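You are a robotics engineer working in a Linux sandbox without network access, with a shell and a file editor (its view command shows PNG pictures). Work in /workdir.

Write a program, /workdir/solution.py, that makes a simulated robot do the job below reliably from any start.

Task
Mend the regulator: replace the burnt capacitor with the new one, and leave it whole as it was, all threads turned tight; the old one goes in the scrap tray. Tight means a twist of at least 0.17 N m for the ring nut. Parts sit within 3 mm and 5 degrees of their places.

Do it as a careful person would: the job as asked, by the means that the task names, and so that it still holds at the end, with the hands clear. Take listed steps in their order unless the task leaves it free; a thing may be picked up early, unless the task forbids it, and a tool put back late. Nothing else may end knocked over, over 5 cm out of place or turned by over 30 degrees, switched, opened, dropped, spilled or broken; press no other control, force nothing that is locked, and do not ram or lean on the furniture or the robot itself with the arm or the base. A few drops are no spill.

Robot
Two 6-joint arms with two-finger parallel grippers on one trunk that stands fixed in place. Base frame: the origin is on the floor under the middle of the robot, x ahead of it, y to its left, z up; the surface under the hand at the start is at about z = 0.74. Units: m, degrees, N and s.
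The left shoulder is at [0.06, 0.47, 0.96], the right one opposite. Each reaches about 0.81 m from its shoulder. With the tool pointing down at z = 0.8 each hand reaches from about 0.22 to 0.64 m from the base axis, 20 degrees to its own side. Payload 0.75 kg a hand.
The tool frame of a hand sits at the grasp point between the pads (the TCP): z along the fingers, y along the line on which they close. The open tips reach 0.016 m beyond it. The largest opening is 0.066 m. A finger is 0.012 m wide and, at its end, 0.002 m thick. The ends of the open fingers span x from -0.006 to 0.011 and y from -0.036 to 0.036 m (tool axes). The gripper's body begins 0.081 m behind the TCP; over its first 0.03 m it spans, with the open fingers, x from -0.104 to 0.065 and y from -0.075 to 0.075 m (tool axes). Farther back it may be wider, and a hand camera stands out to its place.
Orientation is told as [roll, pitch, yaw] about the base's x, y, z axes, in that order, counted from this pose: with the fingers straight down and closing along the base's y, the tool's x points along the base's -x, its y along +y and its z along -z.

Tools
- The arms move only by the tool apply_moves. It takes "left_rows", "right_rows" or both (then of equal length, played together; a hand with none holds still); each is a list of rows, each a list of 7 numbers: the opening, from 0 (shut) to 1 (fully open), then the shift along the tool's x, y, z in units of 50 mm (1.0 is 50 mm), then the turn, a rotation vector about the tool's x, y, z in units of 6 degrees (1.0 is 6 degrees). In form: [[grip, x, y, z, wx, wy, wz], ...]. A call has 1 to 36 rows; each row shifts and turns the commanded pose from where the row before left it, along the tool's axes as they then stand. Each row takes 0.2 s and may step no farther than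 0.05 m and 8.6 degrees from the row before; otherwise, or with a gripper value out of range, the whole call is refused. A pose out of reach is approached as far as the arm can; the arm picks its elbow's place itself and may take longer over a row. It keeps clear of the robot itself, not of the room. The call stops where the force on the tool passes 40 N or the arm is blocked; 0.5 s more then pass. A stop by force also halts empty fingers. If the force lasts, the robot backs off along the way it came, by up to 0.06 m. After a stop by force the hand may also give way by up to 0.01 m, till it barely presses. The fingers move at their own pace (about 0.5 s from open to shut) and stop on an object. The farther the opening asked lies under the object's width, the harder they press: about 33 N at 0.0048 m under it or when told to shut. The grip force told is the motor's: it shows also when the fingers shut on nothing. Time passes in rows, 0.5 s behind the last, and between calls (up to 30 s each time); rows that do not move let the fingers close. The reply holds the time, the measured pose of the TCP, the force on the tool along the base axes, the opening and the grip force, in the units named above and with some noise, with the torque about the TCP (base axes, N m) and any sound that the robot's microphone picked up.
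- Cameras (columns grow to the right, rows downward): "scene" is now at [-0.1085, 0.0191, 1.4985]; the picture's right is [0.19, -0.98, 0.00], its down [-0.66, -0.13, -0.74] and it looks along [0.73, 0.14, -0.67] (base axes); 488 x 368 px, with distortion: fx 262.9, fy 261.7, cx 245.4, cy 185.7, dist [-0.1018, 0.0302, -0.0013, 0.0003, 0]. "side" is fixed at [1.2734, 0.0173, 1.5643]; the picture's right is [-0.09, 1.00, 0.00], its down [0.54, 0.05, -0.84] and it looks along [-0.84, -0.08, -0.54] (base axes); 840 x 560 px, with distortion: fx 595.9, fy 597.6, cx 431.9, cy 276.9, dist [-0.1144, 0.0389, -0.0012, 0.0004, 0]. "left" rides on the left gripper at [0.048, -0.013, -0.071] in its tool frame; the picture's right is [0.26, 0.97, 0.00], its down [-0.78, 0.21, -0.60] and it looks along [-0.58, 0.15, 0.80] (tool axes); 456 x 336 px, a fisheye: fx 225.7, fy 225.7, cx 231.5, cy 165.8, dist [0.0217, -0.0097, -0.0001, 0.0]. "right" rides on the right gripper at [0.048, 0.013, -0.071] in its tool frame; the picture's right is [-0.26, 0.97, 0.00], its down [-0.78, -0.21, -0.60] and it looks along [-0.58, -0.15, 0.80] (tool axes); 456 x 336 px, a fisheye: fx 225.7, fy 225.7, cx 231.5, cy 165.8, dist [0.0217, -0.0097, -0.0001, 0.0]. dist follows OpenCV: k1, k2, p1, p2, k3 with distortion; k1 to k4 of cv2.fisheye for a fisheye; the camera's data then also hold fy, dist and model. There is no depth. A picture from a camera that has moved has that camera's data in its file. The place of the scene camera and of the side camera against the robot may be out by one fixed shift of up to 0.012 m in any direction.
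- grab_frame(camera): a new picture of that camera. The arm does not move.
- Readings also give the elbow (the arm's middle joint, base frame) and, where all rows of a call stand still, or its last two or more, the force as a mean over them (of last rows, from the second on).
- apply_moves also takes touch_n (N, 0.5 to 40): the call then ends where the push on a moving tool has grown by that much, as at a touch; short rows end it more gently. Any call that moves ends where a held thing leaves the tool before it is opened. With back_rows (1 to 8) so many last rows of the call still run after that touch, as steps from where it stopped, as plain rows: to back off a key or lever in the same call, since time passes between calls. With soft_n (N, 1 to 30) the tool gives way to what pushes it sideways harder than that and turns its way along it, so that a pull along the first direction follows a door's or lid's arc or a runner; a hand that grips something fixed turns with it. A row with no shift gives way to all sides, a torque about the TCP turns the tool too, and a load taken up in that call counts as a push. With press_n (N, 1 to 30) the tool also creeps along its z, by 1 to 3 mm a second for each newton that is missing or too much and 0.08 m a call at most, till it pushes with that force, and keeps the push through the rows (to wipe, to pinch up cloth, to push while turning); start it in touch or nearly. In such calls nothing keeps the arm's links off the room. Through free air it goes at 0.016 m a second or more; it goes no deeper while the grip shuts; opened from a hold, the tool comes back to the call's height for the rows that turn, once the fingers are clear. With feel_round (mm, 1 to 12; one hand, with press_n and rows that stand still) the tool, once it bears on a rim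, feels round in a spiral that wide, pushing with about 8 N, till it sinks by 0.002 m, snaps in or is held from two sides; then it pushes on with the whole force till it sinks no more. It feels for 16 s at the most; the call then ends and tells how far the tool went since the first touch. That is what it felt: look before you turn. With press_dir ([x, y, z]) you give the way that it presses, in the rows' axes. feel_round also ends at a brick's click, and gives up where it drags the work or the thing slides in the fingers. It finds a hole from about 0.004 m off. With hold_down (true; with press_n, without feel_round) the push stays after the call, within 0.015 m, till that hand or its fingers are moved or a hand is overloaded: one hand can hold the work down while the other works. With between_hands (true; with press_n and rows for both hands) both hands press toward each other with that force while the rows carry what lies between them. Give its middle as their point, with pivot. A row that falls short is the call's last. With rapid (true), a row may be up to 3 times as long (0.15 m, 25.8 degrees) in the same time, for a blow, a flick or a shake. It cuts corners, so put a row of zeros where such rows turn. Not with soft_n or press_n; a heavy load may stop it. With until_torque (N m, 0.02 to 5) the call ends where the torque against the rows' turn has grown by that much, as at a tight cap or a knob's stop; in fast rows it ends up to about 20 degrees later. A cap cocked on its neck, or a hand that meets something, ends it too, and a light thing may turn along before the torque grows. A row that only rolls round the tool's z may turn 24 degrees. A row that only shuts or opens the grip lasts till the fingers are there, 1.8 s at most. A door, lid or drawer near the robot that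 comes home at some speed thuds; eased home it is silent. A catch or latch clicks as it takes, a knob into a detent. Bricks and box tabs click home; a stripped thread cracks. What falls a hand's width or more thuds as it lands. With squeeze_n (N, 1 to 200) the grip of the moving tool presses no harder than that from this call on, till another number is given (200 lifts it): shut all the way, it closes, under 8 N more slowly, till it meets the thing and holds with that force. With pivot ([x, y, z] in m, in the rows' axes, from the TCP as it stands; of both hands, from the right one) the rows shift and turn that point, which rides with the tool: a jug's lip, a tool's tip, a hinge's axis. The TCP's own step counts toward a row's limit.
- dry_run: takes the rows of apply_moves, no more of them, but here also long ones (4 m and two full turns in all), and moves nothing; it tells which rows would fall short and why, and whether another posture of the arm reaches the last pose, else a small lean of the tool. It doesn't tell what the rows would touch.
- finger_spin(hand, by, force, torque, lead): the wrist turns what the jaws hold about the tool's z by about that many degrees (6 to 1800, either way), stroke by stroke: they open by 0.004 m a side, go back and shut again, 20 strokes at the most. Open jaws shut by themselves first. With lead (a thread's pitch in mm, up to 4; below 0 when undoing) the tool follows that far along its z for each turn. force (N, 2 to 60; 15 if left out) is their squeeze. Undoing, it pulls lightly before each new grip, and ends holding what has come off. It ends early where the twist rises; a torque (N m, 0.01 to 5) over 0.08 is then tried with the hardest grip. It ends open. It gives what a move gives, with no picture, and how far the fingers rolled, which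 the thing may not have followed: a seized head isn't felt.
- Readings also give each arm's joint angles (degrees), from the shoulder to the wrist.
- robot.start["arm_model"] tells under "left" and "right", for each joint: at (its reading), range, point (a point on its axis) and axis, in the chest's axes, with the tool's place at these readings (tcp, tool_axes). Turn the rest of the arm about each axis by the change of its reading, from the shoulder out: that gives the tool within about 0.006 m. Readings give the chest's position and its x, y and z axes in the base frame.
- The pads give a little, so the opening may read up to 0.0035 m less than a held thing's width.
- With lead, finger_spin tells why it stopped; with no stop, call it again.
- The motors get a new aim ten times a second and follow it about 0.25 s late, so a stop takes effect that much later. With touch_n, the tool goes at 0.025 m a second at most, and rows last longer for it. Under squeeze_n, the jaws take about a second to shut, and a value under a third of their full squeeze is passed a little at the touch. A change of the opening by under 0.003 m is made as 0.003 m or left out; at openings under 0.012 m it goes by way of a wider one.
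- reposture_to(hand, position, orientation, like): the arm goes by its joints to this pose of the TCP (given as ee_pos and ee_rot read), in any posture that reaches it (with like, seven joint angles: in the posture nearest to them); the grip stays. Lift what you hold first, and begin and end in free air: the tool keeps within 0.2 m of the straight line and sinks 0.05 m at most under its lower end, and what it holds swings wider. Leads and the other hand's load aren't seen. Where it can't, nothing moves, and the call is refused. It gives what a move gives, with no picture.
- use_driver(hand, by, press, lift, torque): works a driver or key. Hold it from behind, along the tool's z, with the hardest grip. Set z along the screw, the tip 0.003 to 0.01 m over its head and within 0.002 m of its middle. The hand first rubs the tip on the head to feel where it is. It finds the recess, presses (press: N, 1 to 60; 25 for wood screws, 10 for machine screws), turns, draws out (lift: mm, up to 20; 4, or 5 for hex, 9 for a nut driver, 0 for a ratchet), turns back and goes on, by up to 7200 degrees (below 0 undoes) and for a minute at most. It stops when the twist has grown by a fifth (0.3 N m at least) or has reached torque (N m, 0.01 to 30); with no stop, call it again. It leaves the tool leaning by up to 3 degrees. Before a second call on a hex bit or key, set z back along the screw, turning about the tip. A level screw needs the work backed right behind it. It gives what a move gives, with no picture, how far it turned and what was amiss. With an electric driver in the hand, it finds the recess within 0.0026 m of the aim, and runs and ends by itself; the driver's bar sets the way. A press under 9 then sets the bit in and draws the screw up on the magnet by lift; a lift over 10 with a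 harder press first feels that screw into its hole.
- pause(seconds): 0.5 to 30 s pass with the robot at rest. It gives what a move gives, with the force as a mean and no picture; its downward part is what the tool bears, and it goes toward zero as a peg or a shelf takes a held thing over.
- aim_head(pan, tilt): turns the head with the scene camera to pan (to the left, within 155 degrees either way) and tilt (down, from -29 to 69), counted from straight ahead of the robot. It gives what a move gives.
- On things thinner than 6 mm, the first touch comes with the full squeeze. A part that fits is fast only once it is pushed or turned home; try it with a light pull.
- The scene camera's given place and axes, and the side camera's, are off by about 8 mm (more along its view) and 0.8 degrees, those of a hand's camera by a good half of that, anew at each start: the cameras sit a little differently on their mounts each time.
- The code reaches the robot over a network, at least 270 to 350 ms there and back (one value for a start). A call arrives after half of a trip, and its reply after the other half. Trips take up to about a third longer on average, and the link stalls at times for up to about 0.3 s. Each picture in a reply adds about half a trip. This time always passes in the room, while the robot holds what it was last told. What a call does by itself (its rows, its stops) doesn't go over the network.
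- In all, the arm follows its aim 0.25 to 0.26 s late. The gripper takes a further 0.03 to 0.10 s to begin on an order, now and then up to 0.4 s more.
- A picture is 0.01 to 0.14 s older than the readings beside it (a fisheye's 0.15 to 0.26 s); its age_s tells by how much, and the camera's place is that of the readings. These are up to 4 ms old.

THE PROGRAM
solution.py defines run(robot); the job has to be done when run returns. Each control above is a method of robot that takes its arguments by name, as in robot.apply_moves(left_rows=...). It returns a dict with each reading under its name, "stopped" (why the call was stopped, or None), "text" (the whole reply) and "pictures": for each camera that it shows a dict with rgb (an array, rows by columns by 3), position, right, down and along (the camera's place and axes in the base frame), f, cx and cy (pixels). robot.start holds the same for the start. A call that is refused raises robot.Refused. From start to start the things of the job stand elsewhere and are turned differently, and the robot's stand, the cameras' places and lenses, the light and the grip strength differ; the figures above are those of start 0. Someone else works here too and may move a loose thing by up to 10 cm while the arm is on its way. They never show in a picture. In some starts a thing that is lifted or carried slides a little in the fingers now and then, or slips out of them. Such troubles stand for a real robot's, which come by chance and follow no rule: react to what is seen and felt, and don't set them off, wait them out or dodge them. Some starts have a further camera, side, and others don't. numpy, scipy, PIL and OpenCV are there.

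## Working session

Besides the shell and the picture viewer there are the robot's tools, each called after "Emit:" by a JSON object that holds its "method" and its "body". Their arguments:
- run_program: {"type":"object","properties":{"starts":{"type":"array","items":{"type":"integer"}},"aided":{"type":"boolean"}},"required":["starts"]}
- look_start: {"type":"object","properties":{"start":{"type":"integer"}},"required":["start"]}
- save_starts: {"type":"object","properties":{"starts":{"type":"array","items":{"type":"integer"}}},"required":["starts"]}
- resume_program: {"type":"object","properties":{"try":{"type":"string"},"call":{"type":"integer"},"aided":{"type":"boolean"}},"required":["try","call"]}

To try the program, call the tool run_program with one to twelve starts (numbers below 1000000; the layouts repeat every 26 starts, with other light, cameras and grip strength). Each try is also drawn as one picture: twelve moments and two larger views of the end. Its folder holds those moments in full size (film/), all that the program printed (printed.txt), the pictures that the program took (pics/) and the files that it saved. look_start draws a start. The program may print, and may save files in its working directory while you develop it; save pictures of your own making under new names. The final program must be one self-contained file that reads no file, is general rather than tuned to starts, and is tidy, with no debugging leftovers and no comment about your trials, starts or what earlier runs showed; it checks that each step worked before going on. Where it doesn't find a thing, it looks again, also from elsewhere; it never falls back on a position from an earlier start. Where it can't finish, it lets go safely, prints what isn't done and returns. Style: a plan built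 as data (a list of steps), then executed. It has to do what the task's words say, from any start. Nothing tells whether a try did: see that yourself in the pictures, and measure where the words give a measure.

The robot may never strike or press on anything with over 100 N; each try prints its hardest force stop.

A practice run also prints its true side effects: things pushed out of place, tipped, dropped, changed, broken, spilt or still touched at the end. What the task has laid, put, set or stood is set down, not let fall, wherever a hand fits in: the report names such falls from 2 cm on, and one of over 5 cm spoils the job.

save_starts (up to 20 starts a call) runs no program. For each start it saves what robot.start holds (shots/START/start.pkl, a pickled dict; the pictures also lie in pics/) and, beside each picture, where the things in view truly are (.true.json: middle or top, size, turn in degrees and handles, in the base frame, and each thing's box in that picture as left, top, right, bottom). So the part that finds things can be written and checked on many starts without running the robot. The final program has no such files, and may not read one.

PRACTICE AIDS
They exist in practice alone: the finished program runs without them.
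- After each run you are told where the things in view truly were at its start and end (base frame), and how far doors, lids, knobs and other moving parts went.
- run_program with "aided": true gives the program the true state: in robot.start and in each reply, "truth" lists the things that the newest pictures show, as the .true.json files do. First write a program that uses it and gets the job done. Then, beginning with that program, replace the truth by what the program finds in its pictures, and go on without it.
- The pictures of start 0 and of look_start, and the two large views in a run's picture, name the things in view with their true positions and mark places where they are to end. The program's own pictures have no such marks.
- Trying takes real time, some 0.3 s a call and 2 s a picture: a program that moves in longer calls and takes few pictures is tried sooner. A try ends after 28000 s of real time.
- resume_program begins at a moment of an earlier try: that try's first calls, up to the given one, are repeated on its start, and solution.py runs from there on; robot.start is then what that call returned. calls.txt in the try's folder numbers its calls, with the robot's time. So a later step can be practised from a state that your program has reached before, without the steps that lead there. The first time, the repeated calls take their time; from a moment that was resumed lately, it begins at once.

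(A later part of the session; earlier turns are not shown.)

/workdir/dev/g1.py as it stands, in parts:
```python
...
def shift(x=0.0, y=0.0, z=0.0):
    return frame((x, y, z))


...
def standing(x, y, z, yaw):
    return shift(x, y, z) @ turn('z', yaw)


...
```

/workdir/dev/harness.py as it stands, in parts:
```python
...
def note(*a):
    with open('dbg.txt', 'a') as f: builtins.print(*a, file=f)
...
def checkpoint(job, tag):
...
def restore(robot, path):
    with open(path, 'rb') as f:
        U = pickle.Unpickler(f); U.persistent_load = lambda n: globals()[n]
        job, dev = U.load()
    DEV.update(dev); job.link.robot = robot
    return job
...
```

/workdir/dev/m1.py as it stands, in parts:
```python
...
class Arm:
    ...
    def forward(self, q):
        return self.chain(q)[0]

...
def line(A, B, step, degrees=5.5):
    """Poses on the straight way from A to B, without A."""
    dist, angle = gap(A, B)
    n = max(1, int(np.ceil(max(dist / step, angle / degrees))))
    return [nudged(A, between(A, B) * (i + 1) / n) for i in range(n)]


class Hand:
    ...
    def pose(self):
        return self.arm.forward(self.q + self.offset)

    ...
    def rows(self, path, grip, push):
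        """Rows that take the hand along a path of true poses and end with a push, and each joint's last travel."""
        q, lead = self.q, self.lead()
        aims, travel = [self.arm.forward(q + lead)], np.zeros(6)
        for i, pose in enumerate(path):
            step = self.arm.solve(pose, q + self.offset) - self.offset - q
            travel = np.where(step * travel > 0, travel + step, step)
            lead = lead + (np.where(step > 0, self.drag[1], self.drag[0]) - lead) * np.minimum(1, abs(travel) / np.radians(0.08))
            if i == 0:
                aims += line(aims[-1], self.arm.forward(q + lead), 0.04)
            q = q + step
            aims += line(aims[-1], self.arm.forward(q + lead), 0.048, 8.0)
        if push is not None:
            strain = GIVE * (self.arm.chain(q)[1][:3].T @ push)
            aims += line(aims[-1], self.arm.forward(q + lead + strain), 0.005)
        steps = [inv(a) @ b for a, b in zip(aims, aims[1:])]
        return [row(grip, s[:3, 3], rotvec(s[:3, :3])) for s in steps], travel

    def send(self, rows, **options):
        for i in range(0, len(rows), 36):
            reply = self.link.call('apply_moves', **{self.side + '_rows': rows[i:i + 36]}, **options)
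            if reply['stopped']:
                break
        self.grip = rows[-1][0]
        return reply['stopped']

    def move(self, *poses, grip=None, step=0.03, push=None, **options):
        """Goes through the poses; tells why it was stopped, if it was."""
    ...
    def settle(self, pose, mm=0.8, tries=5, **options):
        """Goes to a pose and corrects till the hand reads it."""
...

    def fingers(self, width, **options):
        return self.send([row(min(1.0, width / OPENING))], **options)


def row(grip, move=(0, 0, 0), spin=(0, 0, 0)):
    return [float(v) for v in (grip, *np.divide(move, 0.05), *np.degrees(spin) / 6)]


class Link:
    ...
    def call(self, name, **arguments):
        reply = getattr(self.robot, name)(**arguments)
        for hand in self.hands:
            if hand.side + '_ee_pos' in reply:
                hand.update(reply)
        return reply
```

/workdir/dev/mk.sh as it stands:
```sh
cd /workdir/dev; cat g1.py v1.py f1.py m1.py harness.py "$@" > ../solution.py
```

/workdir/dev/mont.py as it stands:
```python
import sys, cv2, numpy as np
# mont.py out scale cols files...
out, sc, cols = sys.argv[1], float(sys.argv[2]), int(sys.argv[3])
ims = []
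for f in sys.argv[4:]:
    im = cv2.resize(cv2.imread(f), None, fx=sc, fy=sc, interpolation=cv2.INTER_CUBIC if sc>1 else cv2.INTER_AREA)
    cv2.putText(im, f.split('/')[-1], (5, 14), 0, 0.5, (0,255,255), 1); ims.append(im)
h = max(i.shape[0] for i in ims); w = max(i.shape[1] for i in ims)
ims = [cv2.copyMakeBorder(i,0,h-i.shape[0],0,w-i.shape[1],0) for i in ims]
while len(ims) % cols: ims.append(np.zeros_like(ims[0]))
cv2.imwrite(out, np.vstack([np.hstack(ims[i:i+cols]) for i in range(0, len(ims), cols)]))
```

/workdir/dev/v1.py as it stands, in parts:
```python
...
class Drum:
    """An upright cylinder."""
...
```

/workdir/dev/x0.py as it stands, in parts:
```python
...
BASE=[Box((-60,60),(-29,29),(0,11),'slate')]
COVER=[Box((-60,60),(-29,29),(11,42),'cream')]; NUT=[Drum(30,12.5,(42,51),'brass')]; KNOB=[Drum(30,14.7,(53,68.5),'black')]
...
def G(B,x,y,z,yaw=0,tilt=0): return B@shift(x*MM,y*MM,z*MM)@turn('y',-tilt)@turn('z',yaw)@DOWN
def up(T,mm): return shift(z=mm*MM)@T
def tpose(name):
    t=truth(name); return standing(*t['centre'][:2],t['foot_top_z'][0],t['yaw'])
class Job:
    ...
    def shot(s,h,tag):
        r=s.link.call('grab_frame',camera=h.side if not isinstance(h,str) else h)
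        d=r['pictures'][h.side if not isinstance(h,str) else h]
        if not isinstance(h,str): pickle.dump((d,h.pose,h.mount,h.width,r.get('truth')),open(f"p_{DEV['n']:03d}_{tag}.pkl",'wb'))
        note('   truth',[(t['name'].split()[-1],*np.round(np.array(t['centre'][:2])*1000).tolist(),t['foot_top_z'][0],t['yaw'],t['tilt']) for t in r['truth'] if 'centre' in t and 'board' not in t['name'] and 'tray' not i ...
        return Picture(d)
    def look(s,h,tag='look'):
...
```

Emit:
{"method": "run_program", "body": {"starts": [0], "aided": true}}

```text
start 0: the program ran to its end; ended at 63 s after 39 calls; force stops 0; side effects: regulator base was pushed out of place; regulator cover is still touched; picture: runs/009_start0/film.png
truly, at the start (base frame, m): regulator cover middle [0.442, 0.215, 0.79], turned -90.0 degrees; new capacitor middle [0.427, 0.075, 0.781], turned -90.0 degrees; ring nut middle [0.442, 0.185, 0.81], turned -90.0 degrees; speed knob middle [0.442, 0.185, 0.825], turned -90.0 degrees; scrap tray top [0.442, -0.02, 0.768], turned -90.0 degrees; scrap tray middle [0.442, -0.02, 0.776], turned -90.0 degrees; regulator base middle [0.442, 0.215, 0.795], turned -90.0 degrees; brown job board middle [0.527, 0.215, 0.755], turned -90.0 degrees
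truly, at the end (base frame, m): regulator cover middle [0.32, -0.024, 0.766], turned -90.0 degrees; new capacitor middle [0.427, 0.075, 0.781], turned -90.0 degrees; ring nut middle [0.32, -0.054, 0.786], turned -90.0 degrees; speed knob middle [0.32, -0.054, 0.801], turned -90.0 degrees; scrap tray top [0.442, -0.02, 0.768], turned -90.0 degrees; regulator base middle [0.32, -0.024, 0.771], turned -90.0 degrees; scrap tray middle [0.442, -0.02, 0.776], turned -90.0 degrees; brown job board middle [0.527, 0.215, 0.755], turned -90.0 degrees
```

```bash
cd /workdir/runs/009_start0; cut -c1-260 dbg.txt | grep -v truth; head -5 calls.txt | cut -c1-200; tail -2 calls.txt | cut -c1-200; ls . pics; python3 ../../dev/mont.py ../../v/a.png 0.7 3 l_*.png pics/*side*
```

```text
mount 1.0
mount 0.9283561110496521
#1 apply_ t=3.3 R13 [ 299.  -279.1  969.8][ 0.7 -0.3 -0.2] F[8.7 6.6 1.7] T[-29  19   2] w66.0 g0   
#2 apply_ t=9.6 L27 [442.4 215.4 872.5][ 0.4  9.7 90. ] F[ 2.2 -0.8  5.6] T[ 23  31 -11] w66.0 g0   
#3 grab_f t=None camera=left  
   look left true-read [-0.6 -3.2 -1.1 -0.5 -1.8 -0.8] scores [7. 8.] tool in B [  2.8  -0.2 107.4][ -1.5  10.1 178.9]
#4 apply_ t=11.9 L5 [442.7 214.6 837.2][-0.1  9.8 90.1] F[-4.5  2.1  1.8] T[  1 -18   3] w66.0 g0   
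#5 apply_ t=13.6 L4 [440.8 214.7 838.3][ 0.2 10.  90. ] F[12.3 -6.8 -5.4] T[10 10 -7] w66.0 g0   
#6 grab_f t=None camera=left  
   look left true-read [-0.7 -2.9 -0.7 -0.4 -1.7 -0.8] scores [7. 8.] tool in B [ 0.2 -1.2 74.5][  0.4  10.1 180. ]
#7 apply_ t=16.1 L6 [441.2 217.2 798.5][ 0.2  9.8 90.2] F[ 2.5 -1.   3.4] T[ 21  32 -11] w66.0 g0   
#8 apply_ t=17.7 L4 [441.8 216.3 798.2][ 0.   9.9 90.2] F[-8.   6.4  4.1] T[ 20  27 -15] w66.0 g0   
#9 apply_ t=19.4 L4 [444.2 214.8 799.8][-0.3 10.1 90.2] F[-7.3  4.8  2.9] T[16 14 -9] w66.0 g0   
#10 apply_ t=21.0 L4 [443.  214.9 798.6][-0.3 10.1 89.8] F[ 2.7 -1.8  4.1] T[ 25  37 -13] w66.0 g0   
#11 apply_ t=22.6 L4 [442.2 214.5 798.1][-0.1 10.3 89.9] F[ 0.8 -0.5  1.4] T[ -4 -29   0] w66.0 g0   
#12 apply_ t=24.4 L1 [441.7 214.7 797.9][ 0.  10.2 90.1] F[ 4.  -1.6  3.5] T[ 9 16 -9] w56.8 g33   
#13 apply_ t=26.4 L6 [441.6 215.  838. ][ 0.2 10.  90. ] F[  1.6  -0.2 -10.1] T[-19 -27   9] w56.8 g33   
#14 grab_f t=None camera=left  
#15 apply_ t=31.1 L17 [320.3 -16.4 831.2][ 0.2  9.5 90. ] F[-9.5 15.2 -1.2] T[-34 -15   6] w56.8 g33   
#16 apply_ t=33.0 L5 [319.3 -18.6 787.6][ 0.2  9.6 90.3] F[ 1.7 -1.7  2.5] T[38 14 -7] w56.8 g33   
#17 apply_ t=34.6 L4 [317.4 -20.5 786.8][ 0.   9.9 89.9] F[ 4.7 -6.7 -7.1] T[26 12 -1] w56.8 g32   
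#18 apply_ t=36.2 L4 [318.5 -20.6 787.3][-0.1 10.2 89.8] F[ 5.  -9.3 -9. ] T[ 8 -4 -4] w56.8 g33   
#19 apply_ t=37.8 L4 [322.3 -21.3 790.7][ 0.2 10.6 90.4] F[-0.3  1.2 -8.1] T[-26 -27   1] w56.8 g33   
#20 apply_ t=39.5 L4 [320.3 -16.9 784.9][ 0.2 10.  90.5] F[ 10.7 -16.3  -6.8] T[32 21  1] w56.8 g33   
#21 apply_ t=41.5 L6 [321.4 -22.4 773.8][-0.1 10.  90.1] F[-6.4 12.7  3.2] T[32 10  0] w56.8 g33   
#22 apply_ t=43.4 L1 [321.4 -22.5 773.7][-0.1 10.  90. ] F[ 1.1 -2.4  0.4] T[31 15 -5] w66.0 g0   
#23 apply_ t=45.4 L6 [321.4 -22.4 843.2][-0.4 10.6 89.8] F[ 1.4 -1.3 -7. ] T[-34 -12   3] w66.0 g0   
#24 grab_f t=None camera=left  
   look left true-read [-4.  -6.1  0.5 -1.6 -1.3 -0.9] scores [6. 8.] tool in B [  0.3   0.  103.5][ -0.5  10.9 179.7]
== checkpoint 24 carried
#25 apply_ t=48.9 L10 [320.  -13.2 833.1][ 0.3 48.2 90.3] F[ 0.3 -1.9  4.3] T[ 17 -31  18] w0.0 g26   
#26 grab_f t=None camera=left  
   look left true-read [-1.4 -1.2 -1.9  2.1 -1.7  0.1] scores [7. 7.] tool in B [-5.8  0.6 95.3][  0.2  47.6 179.6]
#27 apply_ t=51.2 L5 [320.3 -15.1 803.4][-0.1 48.  89.7] F[ 1.9 -1.4  3.7] T[ 6 -5 -8] w0.0 g26   
#28 apply_ t=52.8 L4 [319.7 -14.  802. ][ 0.1 48.2 90.2] F[ 1.9 -1.   3.1] T[ -8   6 -21] w0.0 g26   
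#29 grab_f t=None camera=left  
   look left true-read [-2.1  2.1 -1.   2.3 -1.8 -0.5] scores [7. 6.] tool in B [-12.8   0.9  63.8][ -0.6  48.2 179.4]
#30 apply_ t=57.0 L14 [323.2 -16.3 795.4][ 0.1 48.8 90.7] F[-2.6  1.5 26.3] T[  2 -26   4] w0.0 g26   
#31 grab_f t=None camera=left  
== checkpoint 31 hold
#32 apply_ t=60.3 R10 [316.7 -85.7 901.9][-0.5  0.1  0.3] F[-6.2 -9.3 -0.7] T[ 21 -18  -1] w66.0 g0   
#33 grab_f t=None camera=right  
   look right true-read [ 0.9 -5.6  2.4 -0.2  1.2 -3.1] scores [5. 5.] tool in B [ 67.3  -2.4 164.3][-0.7  1.3 87.2]
0 0 24
#34 dry_ru t=None   ['every row is in reach']
0 -15 25
#35 dry_ru t=None   ['every row is in reach']
90 0 10
#36 dry_ru t=None   ['every row is in reach']
90 -15 11
#37 dry_ru t=None   ['every row is in reach']
45 0 16
#38 dry_ru t=None   ['every row is in reach']
#39 grab_f t=None camera=side  
1 3.3 s apply_moves
2 9.6 s apply_moves
3 9.9 s grab_frame
4 11.9 s apply_moves
5 13.6 s apply_moves
38 62.5 s dry_run
39 62.8 s grab_frame
.:
calls.txt
ck_024_carried.pkl
ck_031_hold.pkl
dbg.txt
film
film.png
l_003_look.png
l_006_look.png
l_024_look.png
l_026_look.png
l_029_look.png
l_033_look.png
p_003_look.pkl
p_006_look.pkl
p_014_held.pkl
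p_024_look.pkl
p_026_look.pkl
p_029_look.pkl
p_031_hold.pkl
p_033_look.pkl
pics
printed.txt
solution.py

pics:
000_left.json
000_left.png
000_right.json
000_right.png
000_scene.json
000_scene.png
000_side.json
000_side.png
004_left.json
004_left.png
007_left.json
007_left.png
017_left.json
017_left.png
030_left.json
030_left.png
033_left.json
033_left.png
036_left.json
036_left.png
039_left.json
039_left.png
041_right.json
041_right.png
048_side.json
048_side.pngTraceback (most recent call last):
  File "/workdir/runs/009_start0/../../dev/mont.py", line 6, in <module>
    im = cv2.resize(cv2.imread(f), None, fx=sc, fy=sc, interpolation=cv2.INTER_CUBIC if sc>1 else cv2.INTER_AREA)
cv2.error: OpenCV(4.12.0) /io/opencv/modules/imgproc/src/resize.cpp:4208: error: (-215:Assertion failed) !ssize.empty() in function 'resize'
```

View /workdir/v/a.png

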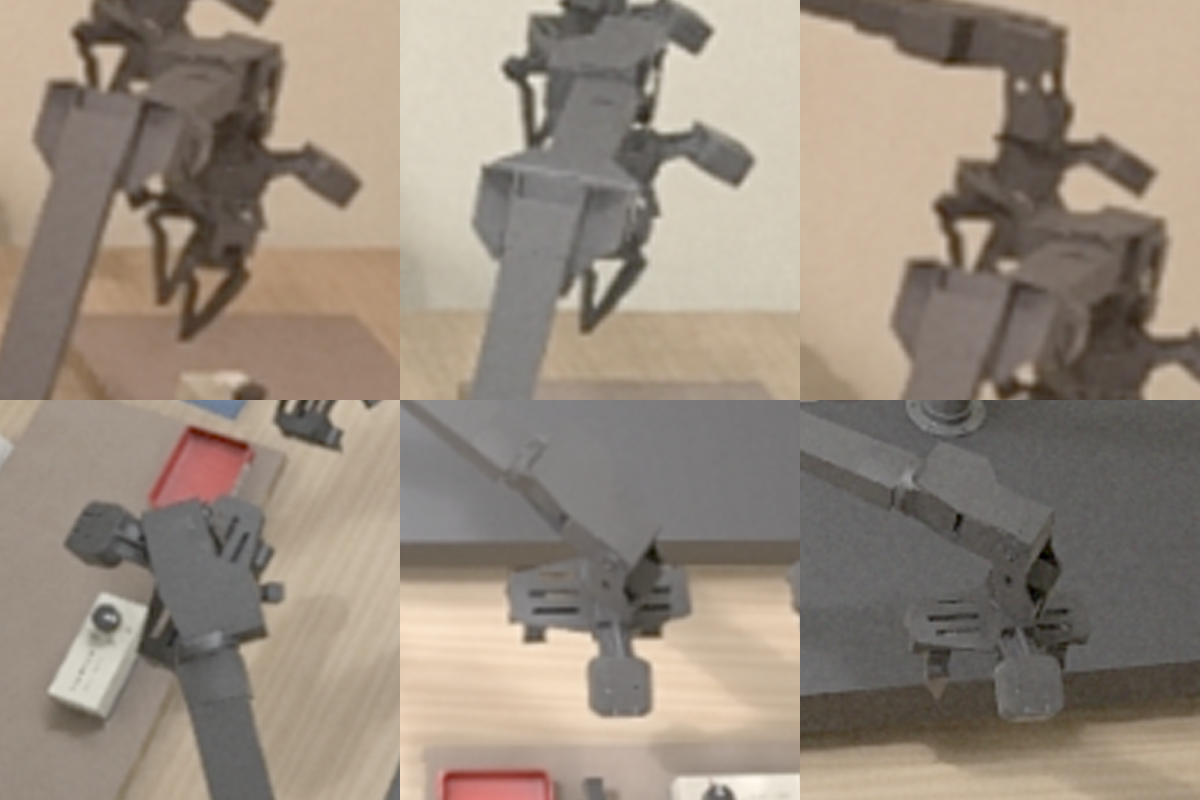

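```bash
cd /workdir/runs/009_start0; python3 ../../dev/mont.py ../../v/a.png 0.75 2 l_006*.png l_029* l_033* pics/048_side.png; grep truth dbg.txt | cut -c1-100
```

```text
   truth [('cover', 442.0, 215.0, 0.775, -90.0, 0), ('capacitor', 427.0, 75.0, 0.766, -90.0, 0), ('n
   truth [('cover', 442.0, 215.0, 0.775, -90.0, 0), ('capacitor', 427.0, 75.0, 0.766, -90.0, 0), ('n
   truth [('cover', 442.0, 216.0, 0.815, -90.0, 0), ('capacitor', 427.0, 75.0, 0.766, -90.0, 0), ('n
   truth [('cover', 320.0, -24.0, 0.751, -90.0, 0), ('capacitor', 427.0, 75.0, 0.766, -90.0, 0), ('n
   truth [('cover', 320.0, -24.0, 0.751, -90.0, 0), ('capacitor', 427.0, 75.0, 0.766, -90.0, 0), ('n
   truth [('cover', 320.0, -24.0, 0.751, -90.0, 0), ('capacitor', 427.0, 75.0, 0.766, -90.0, 0), ('n
   truth [('cover', 320.0, -24.0, 0.751, -90.0, 0), ('capacitor', 427.0, 75.0, 0.766, -90.0, 0), ('n
   truth [('cover', 320.0, -24.0, 0.751, -90.0, 0), ('capacitor', 427.0, 75.0, 0.766, -90.0, 0), ('n
   truth [('cover', 320.0, -24.0, 0.751, -90.0, 0), ('capacitor', 427.0, 75.0, 0.766, -90.0, 0), ('n
```

View /workdir/v/a.png

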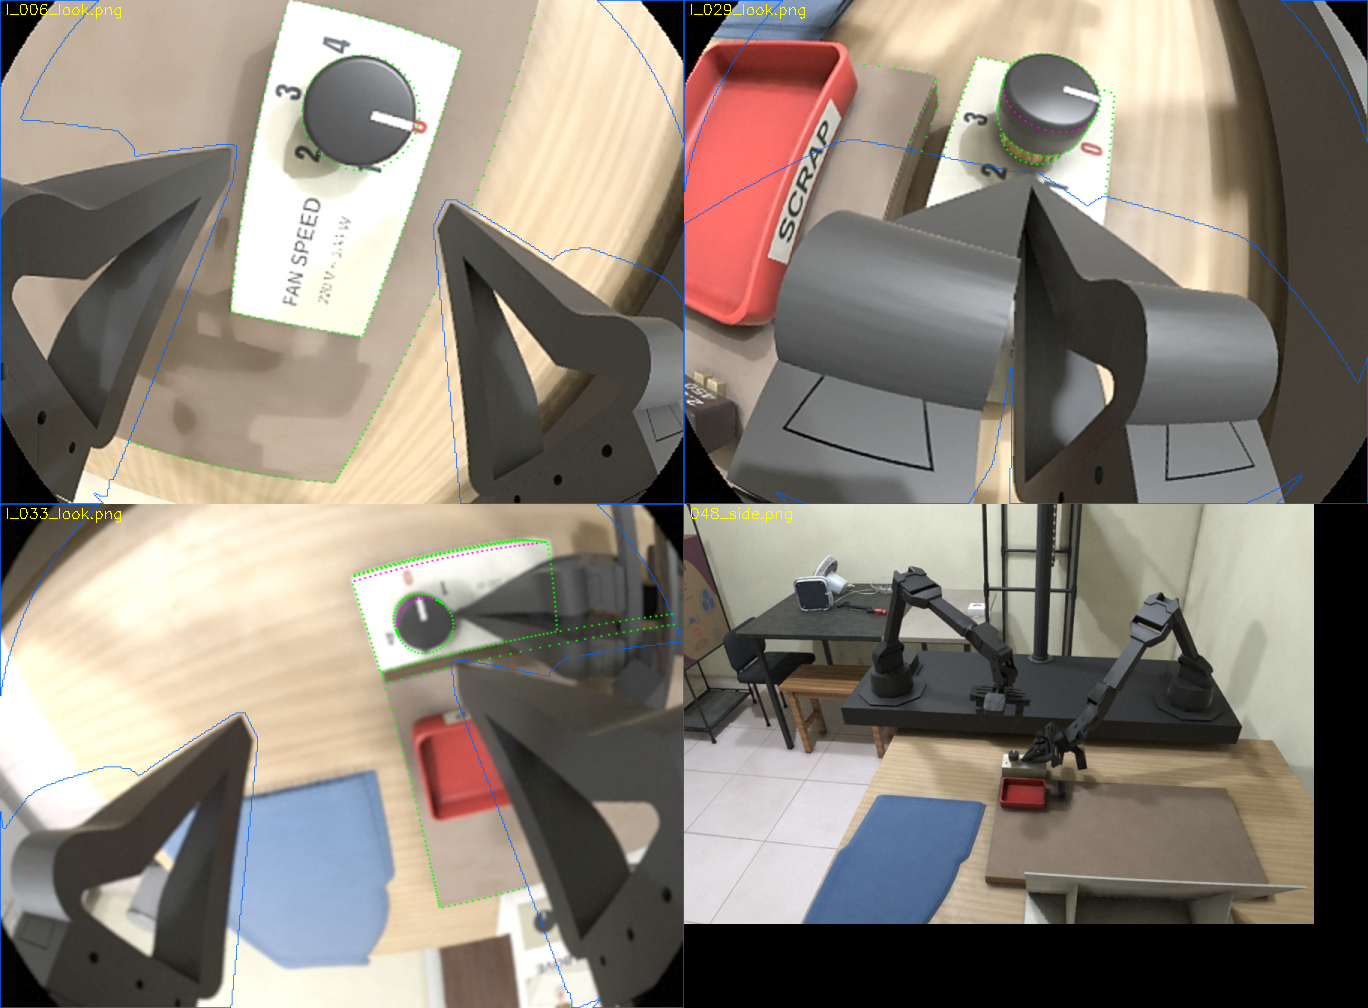

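```bash
cd /workdir/dev; python3 - <<'E'
s=open('x0.py').read()
s=s.replace("""note('   truth',[(t['name'].split()[-1],*np.round(np.array(t['centre'][:2])*1000).tolist(),t['foot_top_z'][0],t['yaw'],t['tilt']) for t in r['truth'] if 'centre' in t and 'board' not in t['name'] and 'tray' not in t['name']])""",
"""note('   truth',' | '.join(f"{t['name'].replace('regulator ','')} {t['centre'][0]*1e3:.0f} {t['centre'][1]*1e3:.0f} {t['foot_top_z'][0]*1e3:.0f} y{t['yaw']:.0f} t{t['tilt']}" for t in r['truth'] if 'centre' in t and 'board' not in t['name'] and 'tray' not in t['name']))""")
open('x0.py','w').write(s)
s=open('m1.py').read()
s=s.replace("* np.minimum(1, abs(travel) / np.radians(0.08))","* np.minimum(0.85, abs(travel) / np.radians(0.15))")
open('m1.py','w').write(s)
E
cat > x1.py <<'E'
def run(robot):
    j=restore(robot,'/workdir/runs/009_start0/ck_031_hold.pkl'); L,R=j.L,j.R
    R.move(G(j.B,45,0,160,45,0),G(j.B,30,0,130,0,0)); j.look(R)
    R.settle(G(j.B,29,0,95,0,0),1.5); j.look(R)
    R.settle(G(j.B,30,0,71,0,0),1.0,step=0.01); R.fingers(0); j.shot(R,'knob'); checkpoint(j,'knobgrip')
    T=R.pose
    for f in (3,6,9,12,15,20):
        R.move(up(T,2),push=np.array([0,0,f]))
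        if R.pose[2,3]>T[2,3]+0.008: break
    j.shot(L,'pulled')
    R.move(up(T,40)); j.shot(R,'off'); j.shot(L,'off'); checkpoint(j,'knoboff')
E
sh mk.sh x0.py x1.py
```

```text
(no output)
```

Emit:
{"method": "resume_program", "body": {"try": "009_start0", "call": 31, "aided": true}}

```text
start 0: the program crashed; ended at 81 s after 14 calls; force stops 0; side effects: regulator base was pushed out of place; regulator cover is still touched; speed knob is still touched; picture: runs/010_start0/film.png
truly, at the start (base frame, m): regulator cover middle [0.442, 0.215, 0.79], turned -90.0 degrees; new capacitor middle [0.427, 0.075, 0.781], turned -90.0 degrees; ring nut middle [0.442, 0.185, 0.81], turned -90.0 degrees; speed knob middle [0.442, 0.185, 0.825], turned -90.0 degrees; scrap tray top [0.442, -0.02, 0.768], turned -90.0 degrees; scrap tray middle [0.442, -0.02, 0.776], turned -90.0 degrees; regulator base middle [0.442, 0.215, 0.795], turned -90.0 degrees; brown job board middle [0.527, 0.215, 0.755], turned -90.0 degrees
truly, at the end (base frame, m): regulator cover middle [0.32, -0.024, 0.766], turned -90.0 degrees; new capacitor middle [0.427, 0.075, 0.781], turned -90.0 degrees; ring nut middle [0.32, -0.054, 0.786], turned -90.0 degrees; speed knob middle [0.32, -0.054, 0.801], turned -90.0 degrees; scrap tray top [0.442, -0.02, 0.768], turned -90.0 degrees; regulator base middle [0.32, -0.024, 0.771], turned -90.0 degrees; scrap tray middle [0.442, -0.02, 0.776], turned -90.0 degrees; brown job board middle [0.527, 0.215, 0.755], turned -90.0 degrees; blue work shorts middle [0.69, -0.297, 0.744], its own corners (two of the hem, then the upper outer ends) [[0.454, -0.113, 0.742], [0.453, -0.124, 0.748], [0.931, -0.242, 0.747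], [0.931, -0.238, 0.738]], the middle of its top edge [0.93, -0.437, 0.74], 53% lying open
Traceback (most recent call last):
  File "solution.py", line 629, in run
    R.settle(G(j.B,30,0,71,0,0),1.0,step=0.01); R.fingers(0); j.shot(R,'knob'); checkpoint(j,'knobgrip')
                                                              ~~~~~~^^^^^^^^^^
  File "solution.py", line 604, in shot
    note('   truth',' | '.join(f"{t['name'].replace('regulator ','')} {t['centre'][0]*1e3:.0f} {t['centre'][1]*1e3:.0f} {t['foot_top_z'][0]*1e3:.0f} y{t['yaw']:.0f} t{t['tilt']}" for t in r['truth'] if 'centre' in t and 'board' not in t['name'] and 'tray' not in t['name']))
                    ~~~~~~~~~~^^^^^^^^^^^^^^^^^^^^^^^^^^^^^^^^^^^^^^^^^^^^^^^^^^^^^^^^^^^^^^^^^^^^^^^^^^^^^^^^^^^^^^^^^^^^^^^^^^^^^^^^^^^^^^^^^^^^^^^^^^^^^^^^^^^^^^^^^^^^^^^^^^^^^^^^^^^^^^^^^^^^^^^^^^^^^^^^^^^^^^^^^^^^^^^^^^^^^^^^^^^^^^^^^^^^^^^^^^^^^^^^^^^^^^^^^^^^^^^^^^^
  File "solution.py", line 604, in <genexpr>
    note('   truth',' | '.join(f"{t['name'].replace('regulator ','')} {t['centre'][0]*1e3:.0f} {t['centre'][1]*1e3:.0f} {t['foot_top_z'][0]*1e3:.0f} y{t['yaw']:.0f} t{t['tilt']}" for t in r['truth'] if 'centre' in t and 'board' not in t['name'] and 'tray' not in t['name']))
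                                                                                                                         ~^^^^^^^^^^^^^^
KeyError: 'foot_top_z'
```

```bash
cd /workdir/dev; sed -i "s/for t in r\['truth'\] if 'centre' in t and 'board'/for t in r['truth'] if 'foot_top_z' in t and 'board'/" x0.py; sh mk.sh x0.py x1.py
```

```text
(no output)
```

Emit:
{"method": "resume_program", "body": {"try": "009_start0", "call": 31, "aided": true}}

```text
start 0: the program ran to its end; ended at 96 s after 23 calls; force stops 0; side effects: regulator base was pushed out of place; regulator cover is still touched; speed knob is still touched; picture: runs/011_start0/film.png
truly, at the start (base frame, m): regulator cover middle [0.442, 0.215, 0.79], turned -90.0 degrees; new capacitor middle [0.427, 0.075, 0.781], turned -90.0 degrees; ring nut middle [0.442, 0.185, 0.81], turned -90.0 degrees; speed knob middle [0.442, 0.185, 0.825], turned -90.0 degrees; scrap tray top [0.442, -0.02, 0.768], turned -90.0 degrees; scrap tray middle [0.442, -0.02, 0.776], turned -90.0 degrees; regulator base middle [0.442, 0.215, 0.795], turned -90.0 degrees; brown job board middle [0.527, 0.215, 0.755], turned -90.0 degrees
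truly, at the end (base frame, m): regulator cover middle [0.32, -0.022, 0.766], turned -90.0 degrees; new capacitor middle [0.427, 0.075, 0.781], turned -90.0 degrees; ring nut middle [0.32, -0.052, 0.786], turned -90.0 degrees; speed knob middle [0.319, -0.053, 0.841], turned -90.0 degrees; scrap tray top [0.442, -0.02, 0.768], turned -90.0 degrees; regulator base middle [0.32, -0.022, 0.771], turned -90.0 degrees; scrap tray middle [0.442, -0.02, 0.776], turned -90.0 degrees; brown job board middle [0.527, 0.215, 0.755], turned -90.0 degrees
```

```bash
cd /workdir/runs/011_start0; cut -c1-200 dbg.txt; tail -2 calls.txt; ls pics | grep png | tr '\n' ' '; python3 ../../dev/mont.py ../../v/a.png 1.0 3 $(ls pics/*.png | tail -6)
```

```text
#32 apply_ t=62.5 R21 [320.7 -56.1 871.4][ -0.2  -0.3 -89.5] F[ -7.5 -11.    0.1] T[ 22 -31   7] w66.0 g0   
#33 grab_f t=None camera=right  
   truth cover 320 -24 751 y-90 t0 | new capacitor 427 75 766 y-90 t0 | ring nut 320 -54 782 y-90 t0 | speed knob 320 -54 793 y-90 t0 | base 320 -24 740 y-90 t0
   look right true-read [ 2.4 -1.9 -1.7 -2.9  1.4 -3.2] scores [6. 5.] tool in B [ 34.    3.1 129.7][-1.6 -3.2 -2.7]
#34 apply_ t=64.9 R5 [317.9 -53.8 834.5][ -0.   -0.3 -90.2] F[-0.4 -1.6  3.3] T[-6 16 -1] w66.0 g0   
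#35 apply_ t=66.5 R4 [318.5 -53.2 832.7][  0.1  -0.1 -90.2] F[-6.4 -9.7  2.4] T[-12  10  -5] w66.0 g0   
#36 apply_ t=68.1 R4 [320.8 -51.4 834.8][  0.2   0.2 -89.7] F[-4.7 -7.8 -1. ] T[ 22 -16  -4] w66.0 g0   
#37 apply_ t=69.8 R4 [321.  -53.2 835.3][ -0.2  -0.1 -90. ] F[ 6.1  9.1 -3.4] T[ 19 -25   7] w66.0 g0   
#38 grab_f t=None camera=right  
   truth cover 320 -24 751 y-90 t0 | new capacitor 427 75 766 y-90 t0 | ring nut 320 -54 782 y-90 t0 | speed knob 320 -54 793 y-90 t0 | base 320 -24 740 y-90 t0
   look right true-read [ 2.8 -1.9 -0.4 -3.4  2.1 -3.4] scores [6. 4.] tool in B [29.7  1.2 97.8][-0.6 -0.6 -0.2]
#39 apply_ t=72.3 R6 [320.5 -56.8 807.4][ -0.2  -0.4 -90.3] F[0.9 2.  3.6] T[-22  22  -5] w66.0 g0   
#40 apply_ t=73.9 R4 [320.1 -54.1 809.6][ -0.3   0.  -89.9] F[ 0.3 -0.6 -6.2] T[ 19 -26   8] w66.0 g0   
#41 apply_ t=75.6 R4 [319.  -54.4 808.9][ -0.3  -0.1 -89.9] F[ 8.  11.7 -4.2] T[-19  21  -6] w66.0 g0   
#42 apply_ t=77.2 R4 [320.4 -54.3 810. ][  0.1  -0.2 -90.1] F[ 0.9  0.4 -6.9] T[ 35 -10  -4] w66.0 g0   
#43 apply_ t=78.8 R4 [319.6 -53.4 810.5][  0.2  -0.2 -90.1] F[ 1.1  1.4 -5.3] T[20 -5 -3] w66.0 g0   
#44 apply_ t=80.1 R1 [319.6 -53.8 811.3][  0.1  -0.2 -90.2] F[ 4.4  6.6 -1.5] T[ 0 14 -2] w29.0 g33   
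#45 grab_f t=None camera=right  
   truth cover 319 -24 751 y-90 t0 | new capacitor 427 75 766 y-90 t0 | ring nut 319 -54 782 y-90 t0 | speed knob 319 -54 793 y-90 t0 | base 319 -24 740 y-90 t0
== checkpoint 45 knobgrip
#46 apply_ t=82.5 R6 [320.  -53.7 816.5][  0.   -0.1 -90.2] F[ 3.4  4.9 -9.6] T[  8 -19   8] w29.0 g33   ['heard: pop']
#47 apply_ t=84.8 R7 [320.  -53.3 814.8][  0.1   0.1 -89.8] F[ 4.7  6.4 -2.5] T[-14  21  -3] w29.0 g33   
#48 apply_ t=87.2 R8 [320.3 -53.2 816.6][  0.3  -0.1 -90.3] F[-5.  -8.  -4.4] T[-8 16 -2] w29.0 g33   
#49 apply_ t=89.8 R9 [320.6 -52.8 816.8][  0.4   0.  -90.3] F[-3.5 -5.7 -8.4] T[ 14 -22   8] w29.0 g33   
#50 apply_ t=92.7 R10 [324.3 -45.9 828. ][  1.3   2.1 -90.3] F[ 1.3  3.6 -5.3] T[-35  10   8] w29.0 g33   
#51 grab_f t=None camera=left  
   truth cover 320 -22 751 y-90 t0 | new capacitor 427 75 766 y-90 t0 | ring nut 320 -52 782 y-90 t0 | speed knob 324 -46 809 y-90 t3 | base 320 -22 740 y-90 t0
#52 apply_ t=94.8 R4 [319.6 -53.1 852. ][  0.1   0.2 -90. ] F[ 2.4  5.2 -6.8] T[ 29 -17  -3] w29.0 g33   
#53 grab_f t=None camera=right  
   truth cover 320 -22 751 y-90 t0 | new capacitor 427 75 766 y-90 t0 | ring nut 320 -52 782 y-90 t0 | speed knob 319 -53 833 y-90 t0 | base 320 -22 740 y-90 t0
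#54 grab_f t=None camera=left  
   truth cover 320 -22 751 y-90 t0 | new capacitor 427 75 766 y-90 t0 | ring nut 320 -52 782 y-90 t0 | speed knob 319 -53 833 y-90 t0 | base 320 -22 740 y-90 t0
== checkpoint 54 knoboff
53 95.1 s grab_frame
54 95.5 s grab_frame
041_left.png 044_right.png 050_right.png 059_right.png 067_left.png 069_right.png 070_left.png 
```

View /workdir/v/a.png

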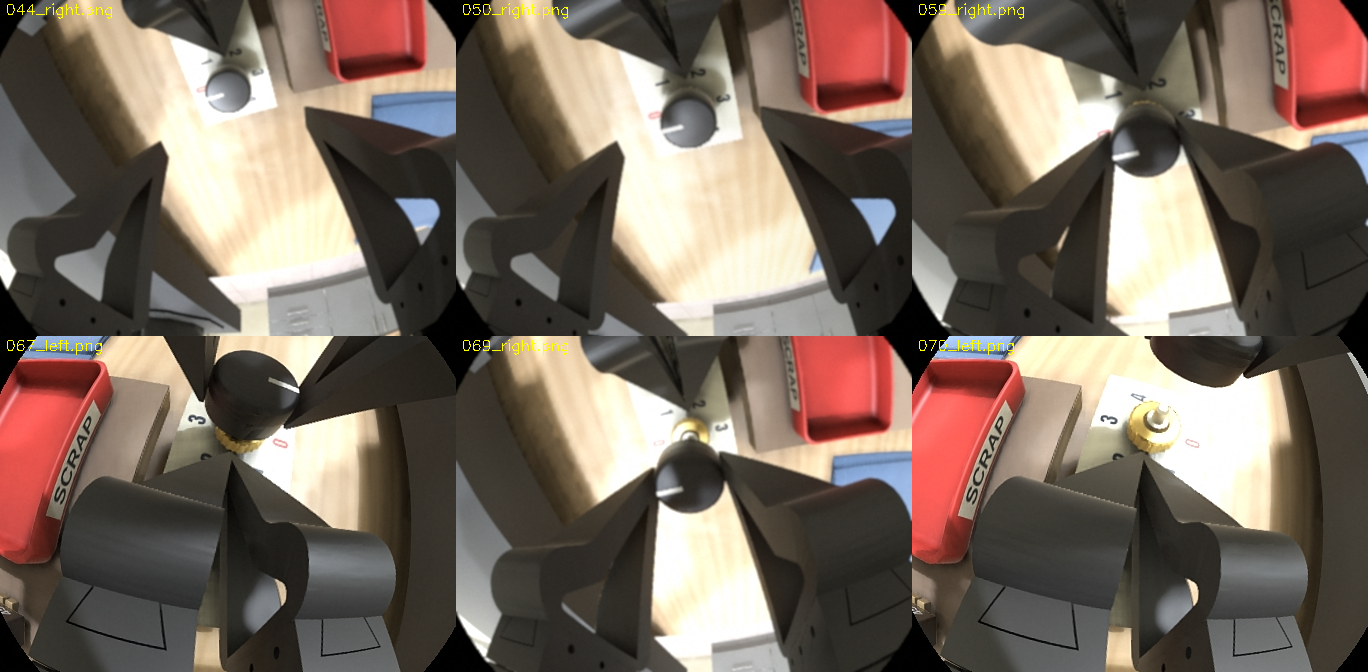

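```bash
cd /workdir/dev; python3 - <<'E'
s=open('m1.py').read()
s=s.replace("""            aims += line(aims[-1], self.arm.forward(q + lead + strain), 0.005)""","""            lead = lead + (np.where(strain > 0, self.drag[1], self.drag[0]) - lead) * np.minimum(1, abs(strain) / np.radians(0.3))
            aims += line(aims[-1], self.arm.forward(q + lead + strain), 0.005)""")
open('m1.py','w').write(s)
E
cat >> x0.py <<'E'
SHAFT=[Drum(30,3,(51,62),'white')]
def hold(j,x,z=42,f=10,tilt=48):
    L=j.L; P=G(j.B,x,0,z,180,tilt)@shift(0,0,-0.016)@shift(0.001,0,0)
    L.move(up(L.pose,15),up(P,15),grip=0); L.move(up(P,5),step=0.005); L.move(P,push=np.array([0,0,-f]))
E
cat > x1.py <<'E'
def run(robot):
    j=restore(robot,'/workdir/runs/011_start0/ck_054_knoboff.pkl'); L,R=j.L,j.R
    j.reg=BASE+COVER+NUT+SHAFT
    P=G(standing(.28,-.17,.74,-90),0,0,18)
    R.move(up(P,90),up(P,10)); R.move(up(P,-3),step=0.004); R.fingers(0.045); j.shot(R,'knobdown'); R.move(up(P,90))
    hold(j,-45)
    R.move(G(j.B,30,0,100,0,0)); j.look(R)
    R.settle(G(j.B,30,0,75,0,0),1.5); j.look(R)
    R.settle(G(j.B,30,0,60,0,0),1.0,step=0.005); j.shot(L,'nutpre'); checkpoint(j,'nutpre')
    for i in range(8):
        r=j.link.call('finger_spin',hand='right',by=-180,lead=-1.0,force=20)
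        j.shot(L,'spin')
        if R.width<0.027: break
    j.shot('side','side')
E
sh mk.sh x0.py x1.py
```

```text
(no output)
```

Emit:
{"method": "resume_program", "body": {"try": "011_start0", "call": 54, "aided": true}}

```text
start 0: the program ran to its end; ended at 186 s after 20 calls; force stops 0; side effects: regulator base was pushed out of place; regulator cover is still touched; ring nut is still touched; picture: runs/012_start0/film.png
truly, at the start (base frame, m): regulator cover middle [0.442, 0.215, 0.79], turned -90.0 degrees; new capacitor middle [0.427, 0.075, 0.781], turned -90.0 degrees; ring nut middle [0.442, 0.185, 0.81], turned -90.0 degrees; speed knob middle [0.442, 0.185, 0.825], turned -90.0 degrees; scrap tray top [0.442, -0.02, 0.768], turned -90.0 degrees; scrap tray middle [0.442, -0.02, 0.776], turned -90.0 degrees; regulator base middle [0.442, 0.215, 0.795], turned -90.0 degrees; brown job board middle [0.527, 0.215, 0.755], turned -90.0 degrees
truly, at the end (base frame, m): regulator cover middle [0.32, -0.019, 0.767], turned -89.0 degrees; new capacitor middle [0.427, 0.075, 0.781], turned -90.0 degrees; ring nut middle [0.321, -0.049, 0.788], turned -151.0 degrees; speed knob middle [0.277, -0.174, 0.748], turned -91.0 degrees; scrap tray top [0.442, -0.02, 0.768], turned -90.0 degrees; regulator base middle [0.32, -0.019, 0.771], turned -89.0 degrees; scrap tray middle [0.442, -0.02, 0.776], turned -90.0 degrees; brown job board middle [0.527, 0.215, 0.755], turned -90.0 degrees; blue work shorts middle [0.69, -0.297, 0.744], its own corners (two of the hem, then the upper outer ends) [[0.454, -0.113, 0.742], [0.453, -0.124, 0.748], [0.931, -0.242, 0.747], [0.931, -0.238, 0.738]], the middle of its top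 edge [0.93, -0.437, 0.74], 53% lying open
```

```bash
cd /workdir/runs/012_start0; cut -c1-420 dbg.txt | sed 's/new capacitor 427 75 766 y-90 t0 |//'; python3 ../../dev/mont.py ../../v/a.png 1.0 3 $(ls pics/*t.png | tail -9)
```

```text
#55 apply_ t=98.8 R11 [ 280.9 -169.   765.5][ -0.1  -0.4 -89.7] F[-0.5  0.8  4.8] T[-28  10   6] w29.0 g33   
#56 apply_ t=100.8 R6 [ 279.7 -170.2  757.4][  0.3   0.1 -90.3] F[1.8 1.7 7.4] T[-34  31  -2] w29.0 g33   
#57 apply_ t=102.0 R1 [ 278.8 -170.   756.4][ -0.1   0.3 -90.2] F[1.5 1.  4.7] T[-29  15   9] w44.9 g0   
#58 grab_f t=None camera=right  
   truth cover 320 -22 751 y-90 t0 |  ring nut 320 -52 782 y-90 t0 | speed knob 277 -174 740 y-91 t0 | base 320 -22 740 y-90 t0
#59 apply_ t=104.7 R7 [ 280.7 -170.4  848.9][  0.5   0.3 -90. ] F[ 0.3 -0.1 -7.6] T[ 30 -14  -8] w44.9 g0   
#60 apply_ t=107.0 L7 [320.7  34.9 809.9][-2.4 47.3 88. ] F[ 7.7 -8.8 -8.6] T[ 26 -14  11] w0.0 g26   
#61 apply_ t=109.0 L6 [321.   30.4 799.5][-0.3 47.8 90. ] F[-5.2  6.5  5.8] T[ 32 -22  14] w0.0 g25   
#62 apply_ t=111.7 L9 [319.8  29.9 794.9][ 1.2 48.6 91.1] F[-0.7 -1.1 15.9] T[-17   0  12] w0.0 g26   
#63 apply_ t=114.1 R8 [317.3 -52.7 834.8][  0.   -0.1 -89.7] F[ -6.3 -10.6   0.7] T[ 25 -20   1] w44.9 g0   
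#64 grab_f t=None camera=right  
   truth cover 320 -22 751 y-90 t0 |  ring nut 320 -52 782 y-90 t0 | speed knob 277 -174 740 y-91 t0 | base 320 -22 740 y-90 t0
   look right true-read [ 2.8 -2.3 -0.2 -2.8  1.9 -2.8] scores [7. 5.] tool in B [31.3 -2.8 95.2][0.2 0.5 0.9]
#65 apply_ t=116.3 R4 [318.9 -51.4 815. ][ -0.4  -0.4 -89.9] F[-3.1 -5.   3.4] T[-28  23  -2] w44.9 g0   
#66 grab_f t=None camera=right  
   truth cover 320 -22 751 y-90 t0 |  ring nut 320 -52 782 y-90 t0 | speed knob 277 -174 740 y-91 t0 | base 320 -22 740 y-90 t0
   look right true-read [ 2.4 -3.2  0.  -2.6  1.7 -2.9] scores [7. 5.] tool in B [30.2 -1.4 75.5][-0.3 -0.1  0. ]
#67 apply_ t=119.0 R7 [322.5 -52.2 802.1][ -0.    0.3 -90.3] F[-0.1  0.4  3.8] T[-23  17  -1] w44.9 g0   
#68 apply_ t=120.7 R4 [320.6 -52.8 799.8][  0.   -0.1 -90.1] F[1.  1.4 3.7] T[-15  21 -10] w44.9 g0   
#69 grab_f t=None camera=left  
   truth cover 320 -22 751 y-90 t0 |  ring nut 320 -52 782 y-90 t0 | speed knob 277 -174 740 y-91 t0 | base 320 -22 740 y-90 t0
== checkpoint 69 nutpre
#70 finger t=132.4 R0 [319.7 -50.1 799.6][-0.3 -0.1 89.5] F[3.5 3.7 0.3] T[-22  22  -1] w38.2 g0 hand=right by=-180 lead=-1.0 force=20  ['fingers rolled: -180.0', 'strokes: 2']
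#71 grab_f t=None camera=left  
   truth cover 320 -23 751 y-90 t0 |  ring nut 320 -53 783 y89 t0 | speed knob 277 -174 740 y-91 t0 | base 320 -23 740 y-90 t0
#72 finger t=185.1 R0 [320.3 -49.4 803.5][   0.9    0.2 -128. ] F[-3.  -6.1  0.1] T[43 -5 -6] w23.7 g19 hand=right by=-180 lead=-1.0 force=20 STOP the arm has no room for the strokes ['fingers rolled: -122.0', 'strokes: 5', 'stopped: the arm has no room for the strokes']
#73 grab_f t=None camera=left  
   truth cover 320 -20 751 y-89 t0 |  ring nut 321 -49 783 y-151 t0 | speed knob 277 -174 740 y-91 t0 | base 320 -19 740 y-89 t0
#74 grab_f t=None camera=side  
   truth cover 320 -19 751 y-89 t0 |  ring nut 321 -49 783 y-151 t0 | speed knob 277 -174 740 y-91 t0 | base 320 -19 740 y-89 t0
```

View /workdir/v/a.png

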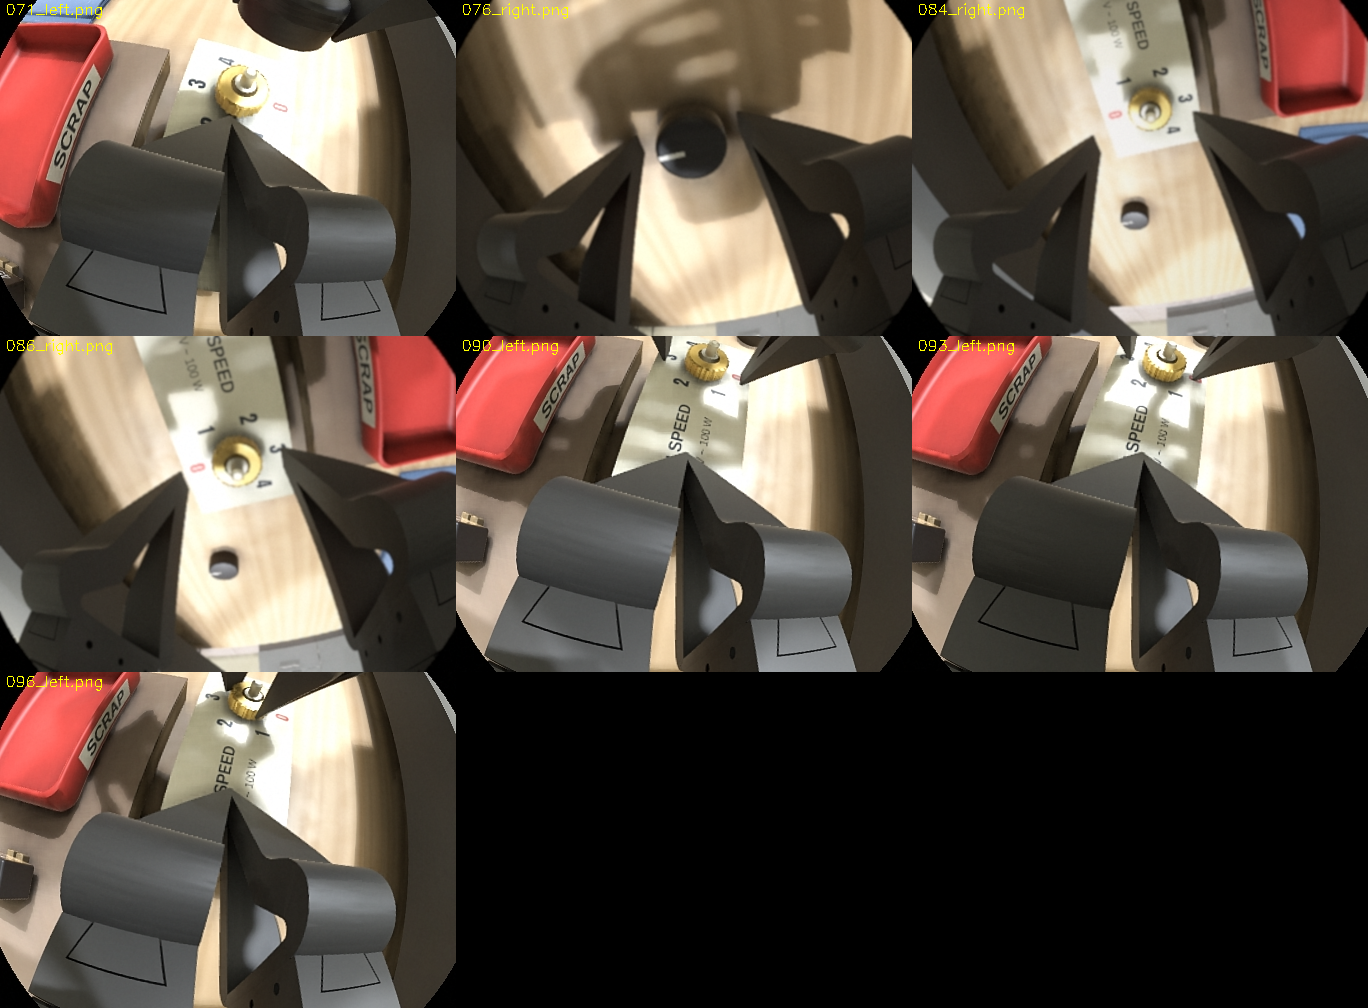

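```bash
cd /workdir/dev; cat >> m1.py <<'E'
E
python3 - <<'E'
s=open('m1.py').read()
s=s.replace("""    def fingers(self""","""    def roll(self, degrees, step=20.0, **options):
        \"\"\"Rolls about the tool's own axis, clockwise as seen from the wrist.\"\"\"
        n = int(np.ceil(abs(degrees) / step))
        return self.send([row(self.grip, spin=(0, 0, np.radians(degrees) / n))] * n, **options)

    def fingers(self""")
open('m1.py','w').write(s)
E
cat > x1.py <<'E'
def run(robot):
    j=restore(robot,'/workdir/runs/012_start0/ck_069_nutpre.pkl'); L,R=j.L,j.R
    z0=R.pose[2,3]
    for i in range(14):
        R.fingers(0); R.roll(-180); R.fingers(0.036); R.roll(180)
        j.shot(L,'spin'); 
        rise=tpose('ring nut')[2,3]-0.782
        R.settle(G(j.B,30,0,60+rise*1000,0,0),1.5,tries=2)
    checkpoint(j,'spun')
E
sh mk.sh x0.py x1.py
```

```text
(no output)
```

Emit:
{"method": "resume_program", "body": {"try": "012_start0", "call": 69, "aided": true}}

```text
start 0: the program ran to its end; ended at 270 s after 91 calls; force stops 0; side effects: regulator base was pushed out of place; regulator cover is still touched; picture: runs/013_start0/film.png
truly, at the start (base frame, m): regulator cover middle [0.442, 0.215, 0.79], turned -90.0 degrees; new capacitor middle [0.427, 0.075, 0.781], turned -90.0 degrees; ring nut middle [0.442, 0.185, 0.81], turned -90.0 degrees; speed knob middle [0.442, 0.185, 0.825], turned -90.0 degrees; scrap tray top [0.442, -0.02, 0.768], turned -90.0 degrees; scrap tray middle [0.442, -0.02, 0.776], turned -90.0 degrees; regulator base middle [0.442, 0.215, 0.795], turned -90.0 degrees; brown job board middle [0.527, 0.215, 0.755], turned -90.0 degrees
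truly, at the end (base frame, m): regulator cover middle [0.32, -0.022, 0.766], turned -89.0 degrees; new capacitor middle [0.427, 0.075, 0.781], turned -90.0 degrees; ring nut middle [0.32, -0.052, 0.795], turned -104.0 degrees; speed knob middle [0.277, -0.174, 0.748], turned -91.0 degrees; scrap tray top [0.442, -0.02, 0.768], turned -90.0 degrees; regulator base middle [0.32, -0.022, 0.771], turned -89.0 degrees; scrap tray middle [0.442, -0.02, 0.776], turned -90.0 degrees; brown job board middle [0.527, 0.215, 0.755], turned -90.0 degrees; blue work shorts middle [0.69, -0.297, 0.744], its own corners (two of the hem, then the upper outer ends) [[0.454, -0.113, 0.742], [0.453, -0.124, 0.748], [0.931, -0.242, 0.747], [0.931, -0.238, 0.738]], the middle of its top edge [0.93, -0.437, 0.74], 53% lying open
```

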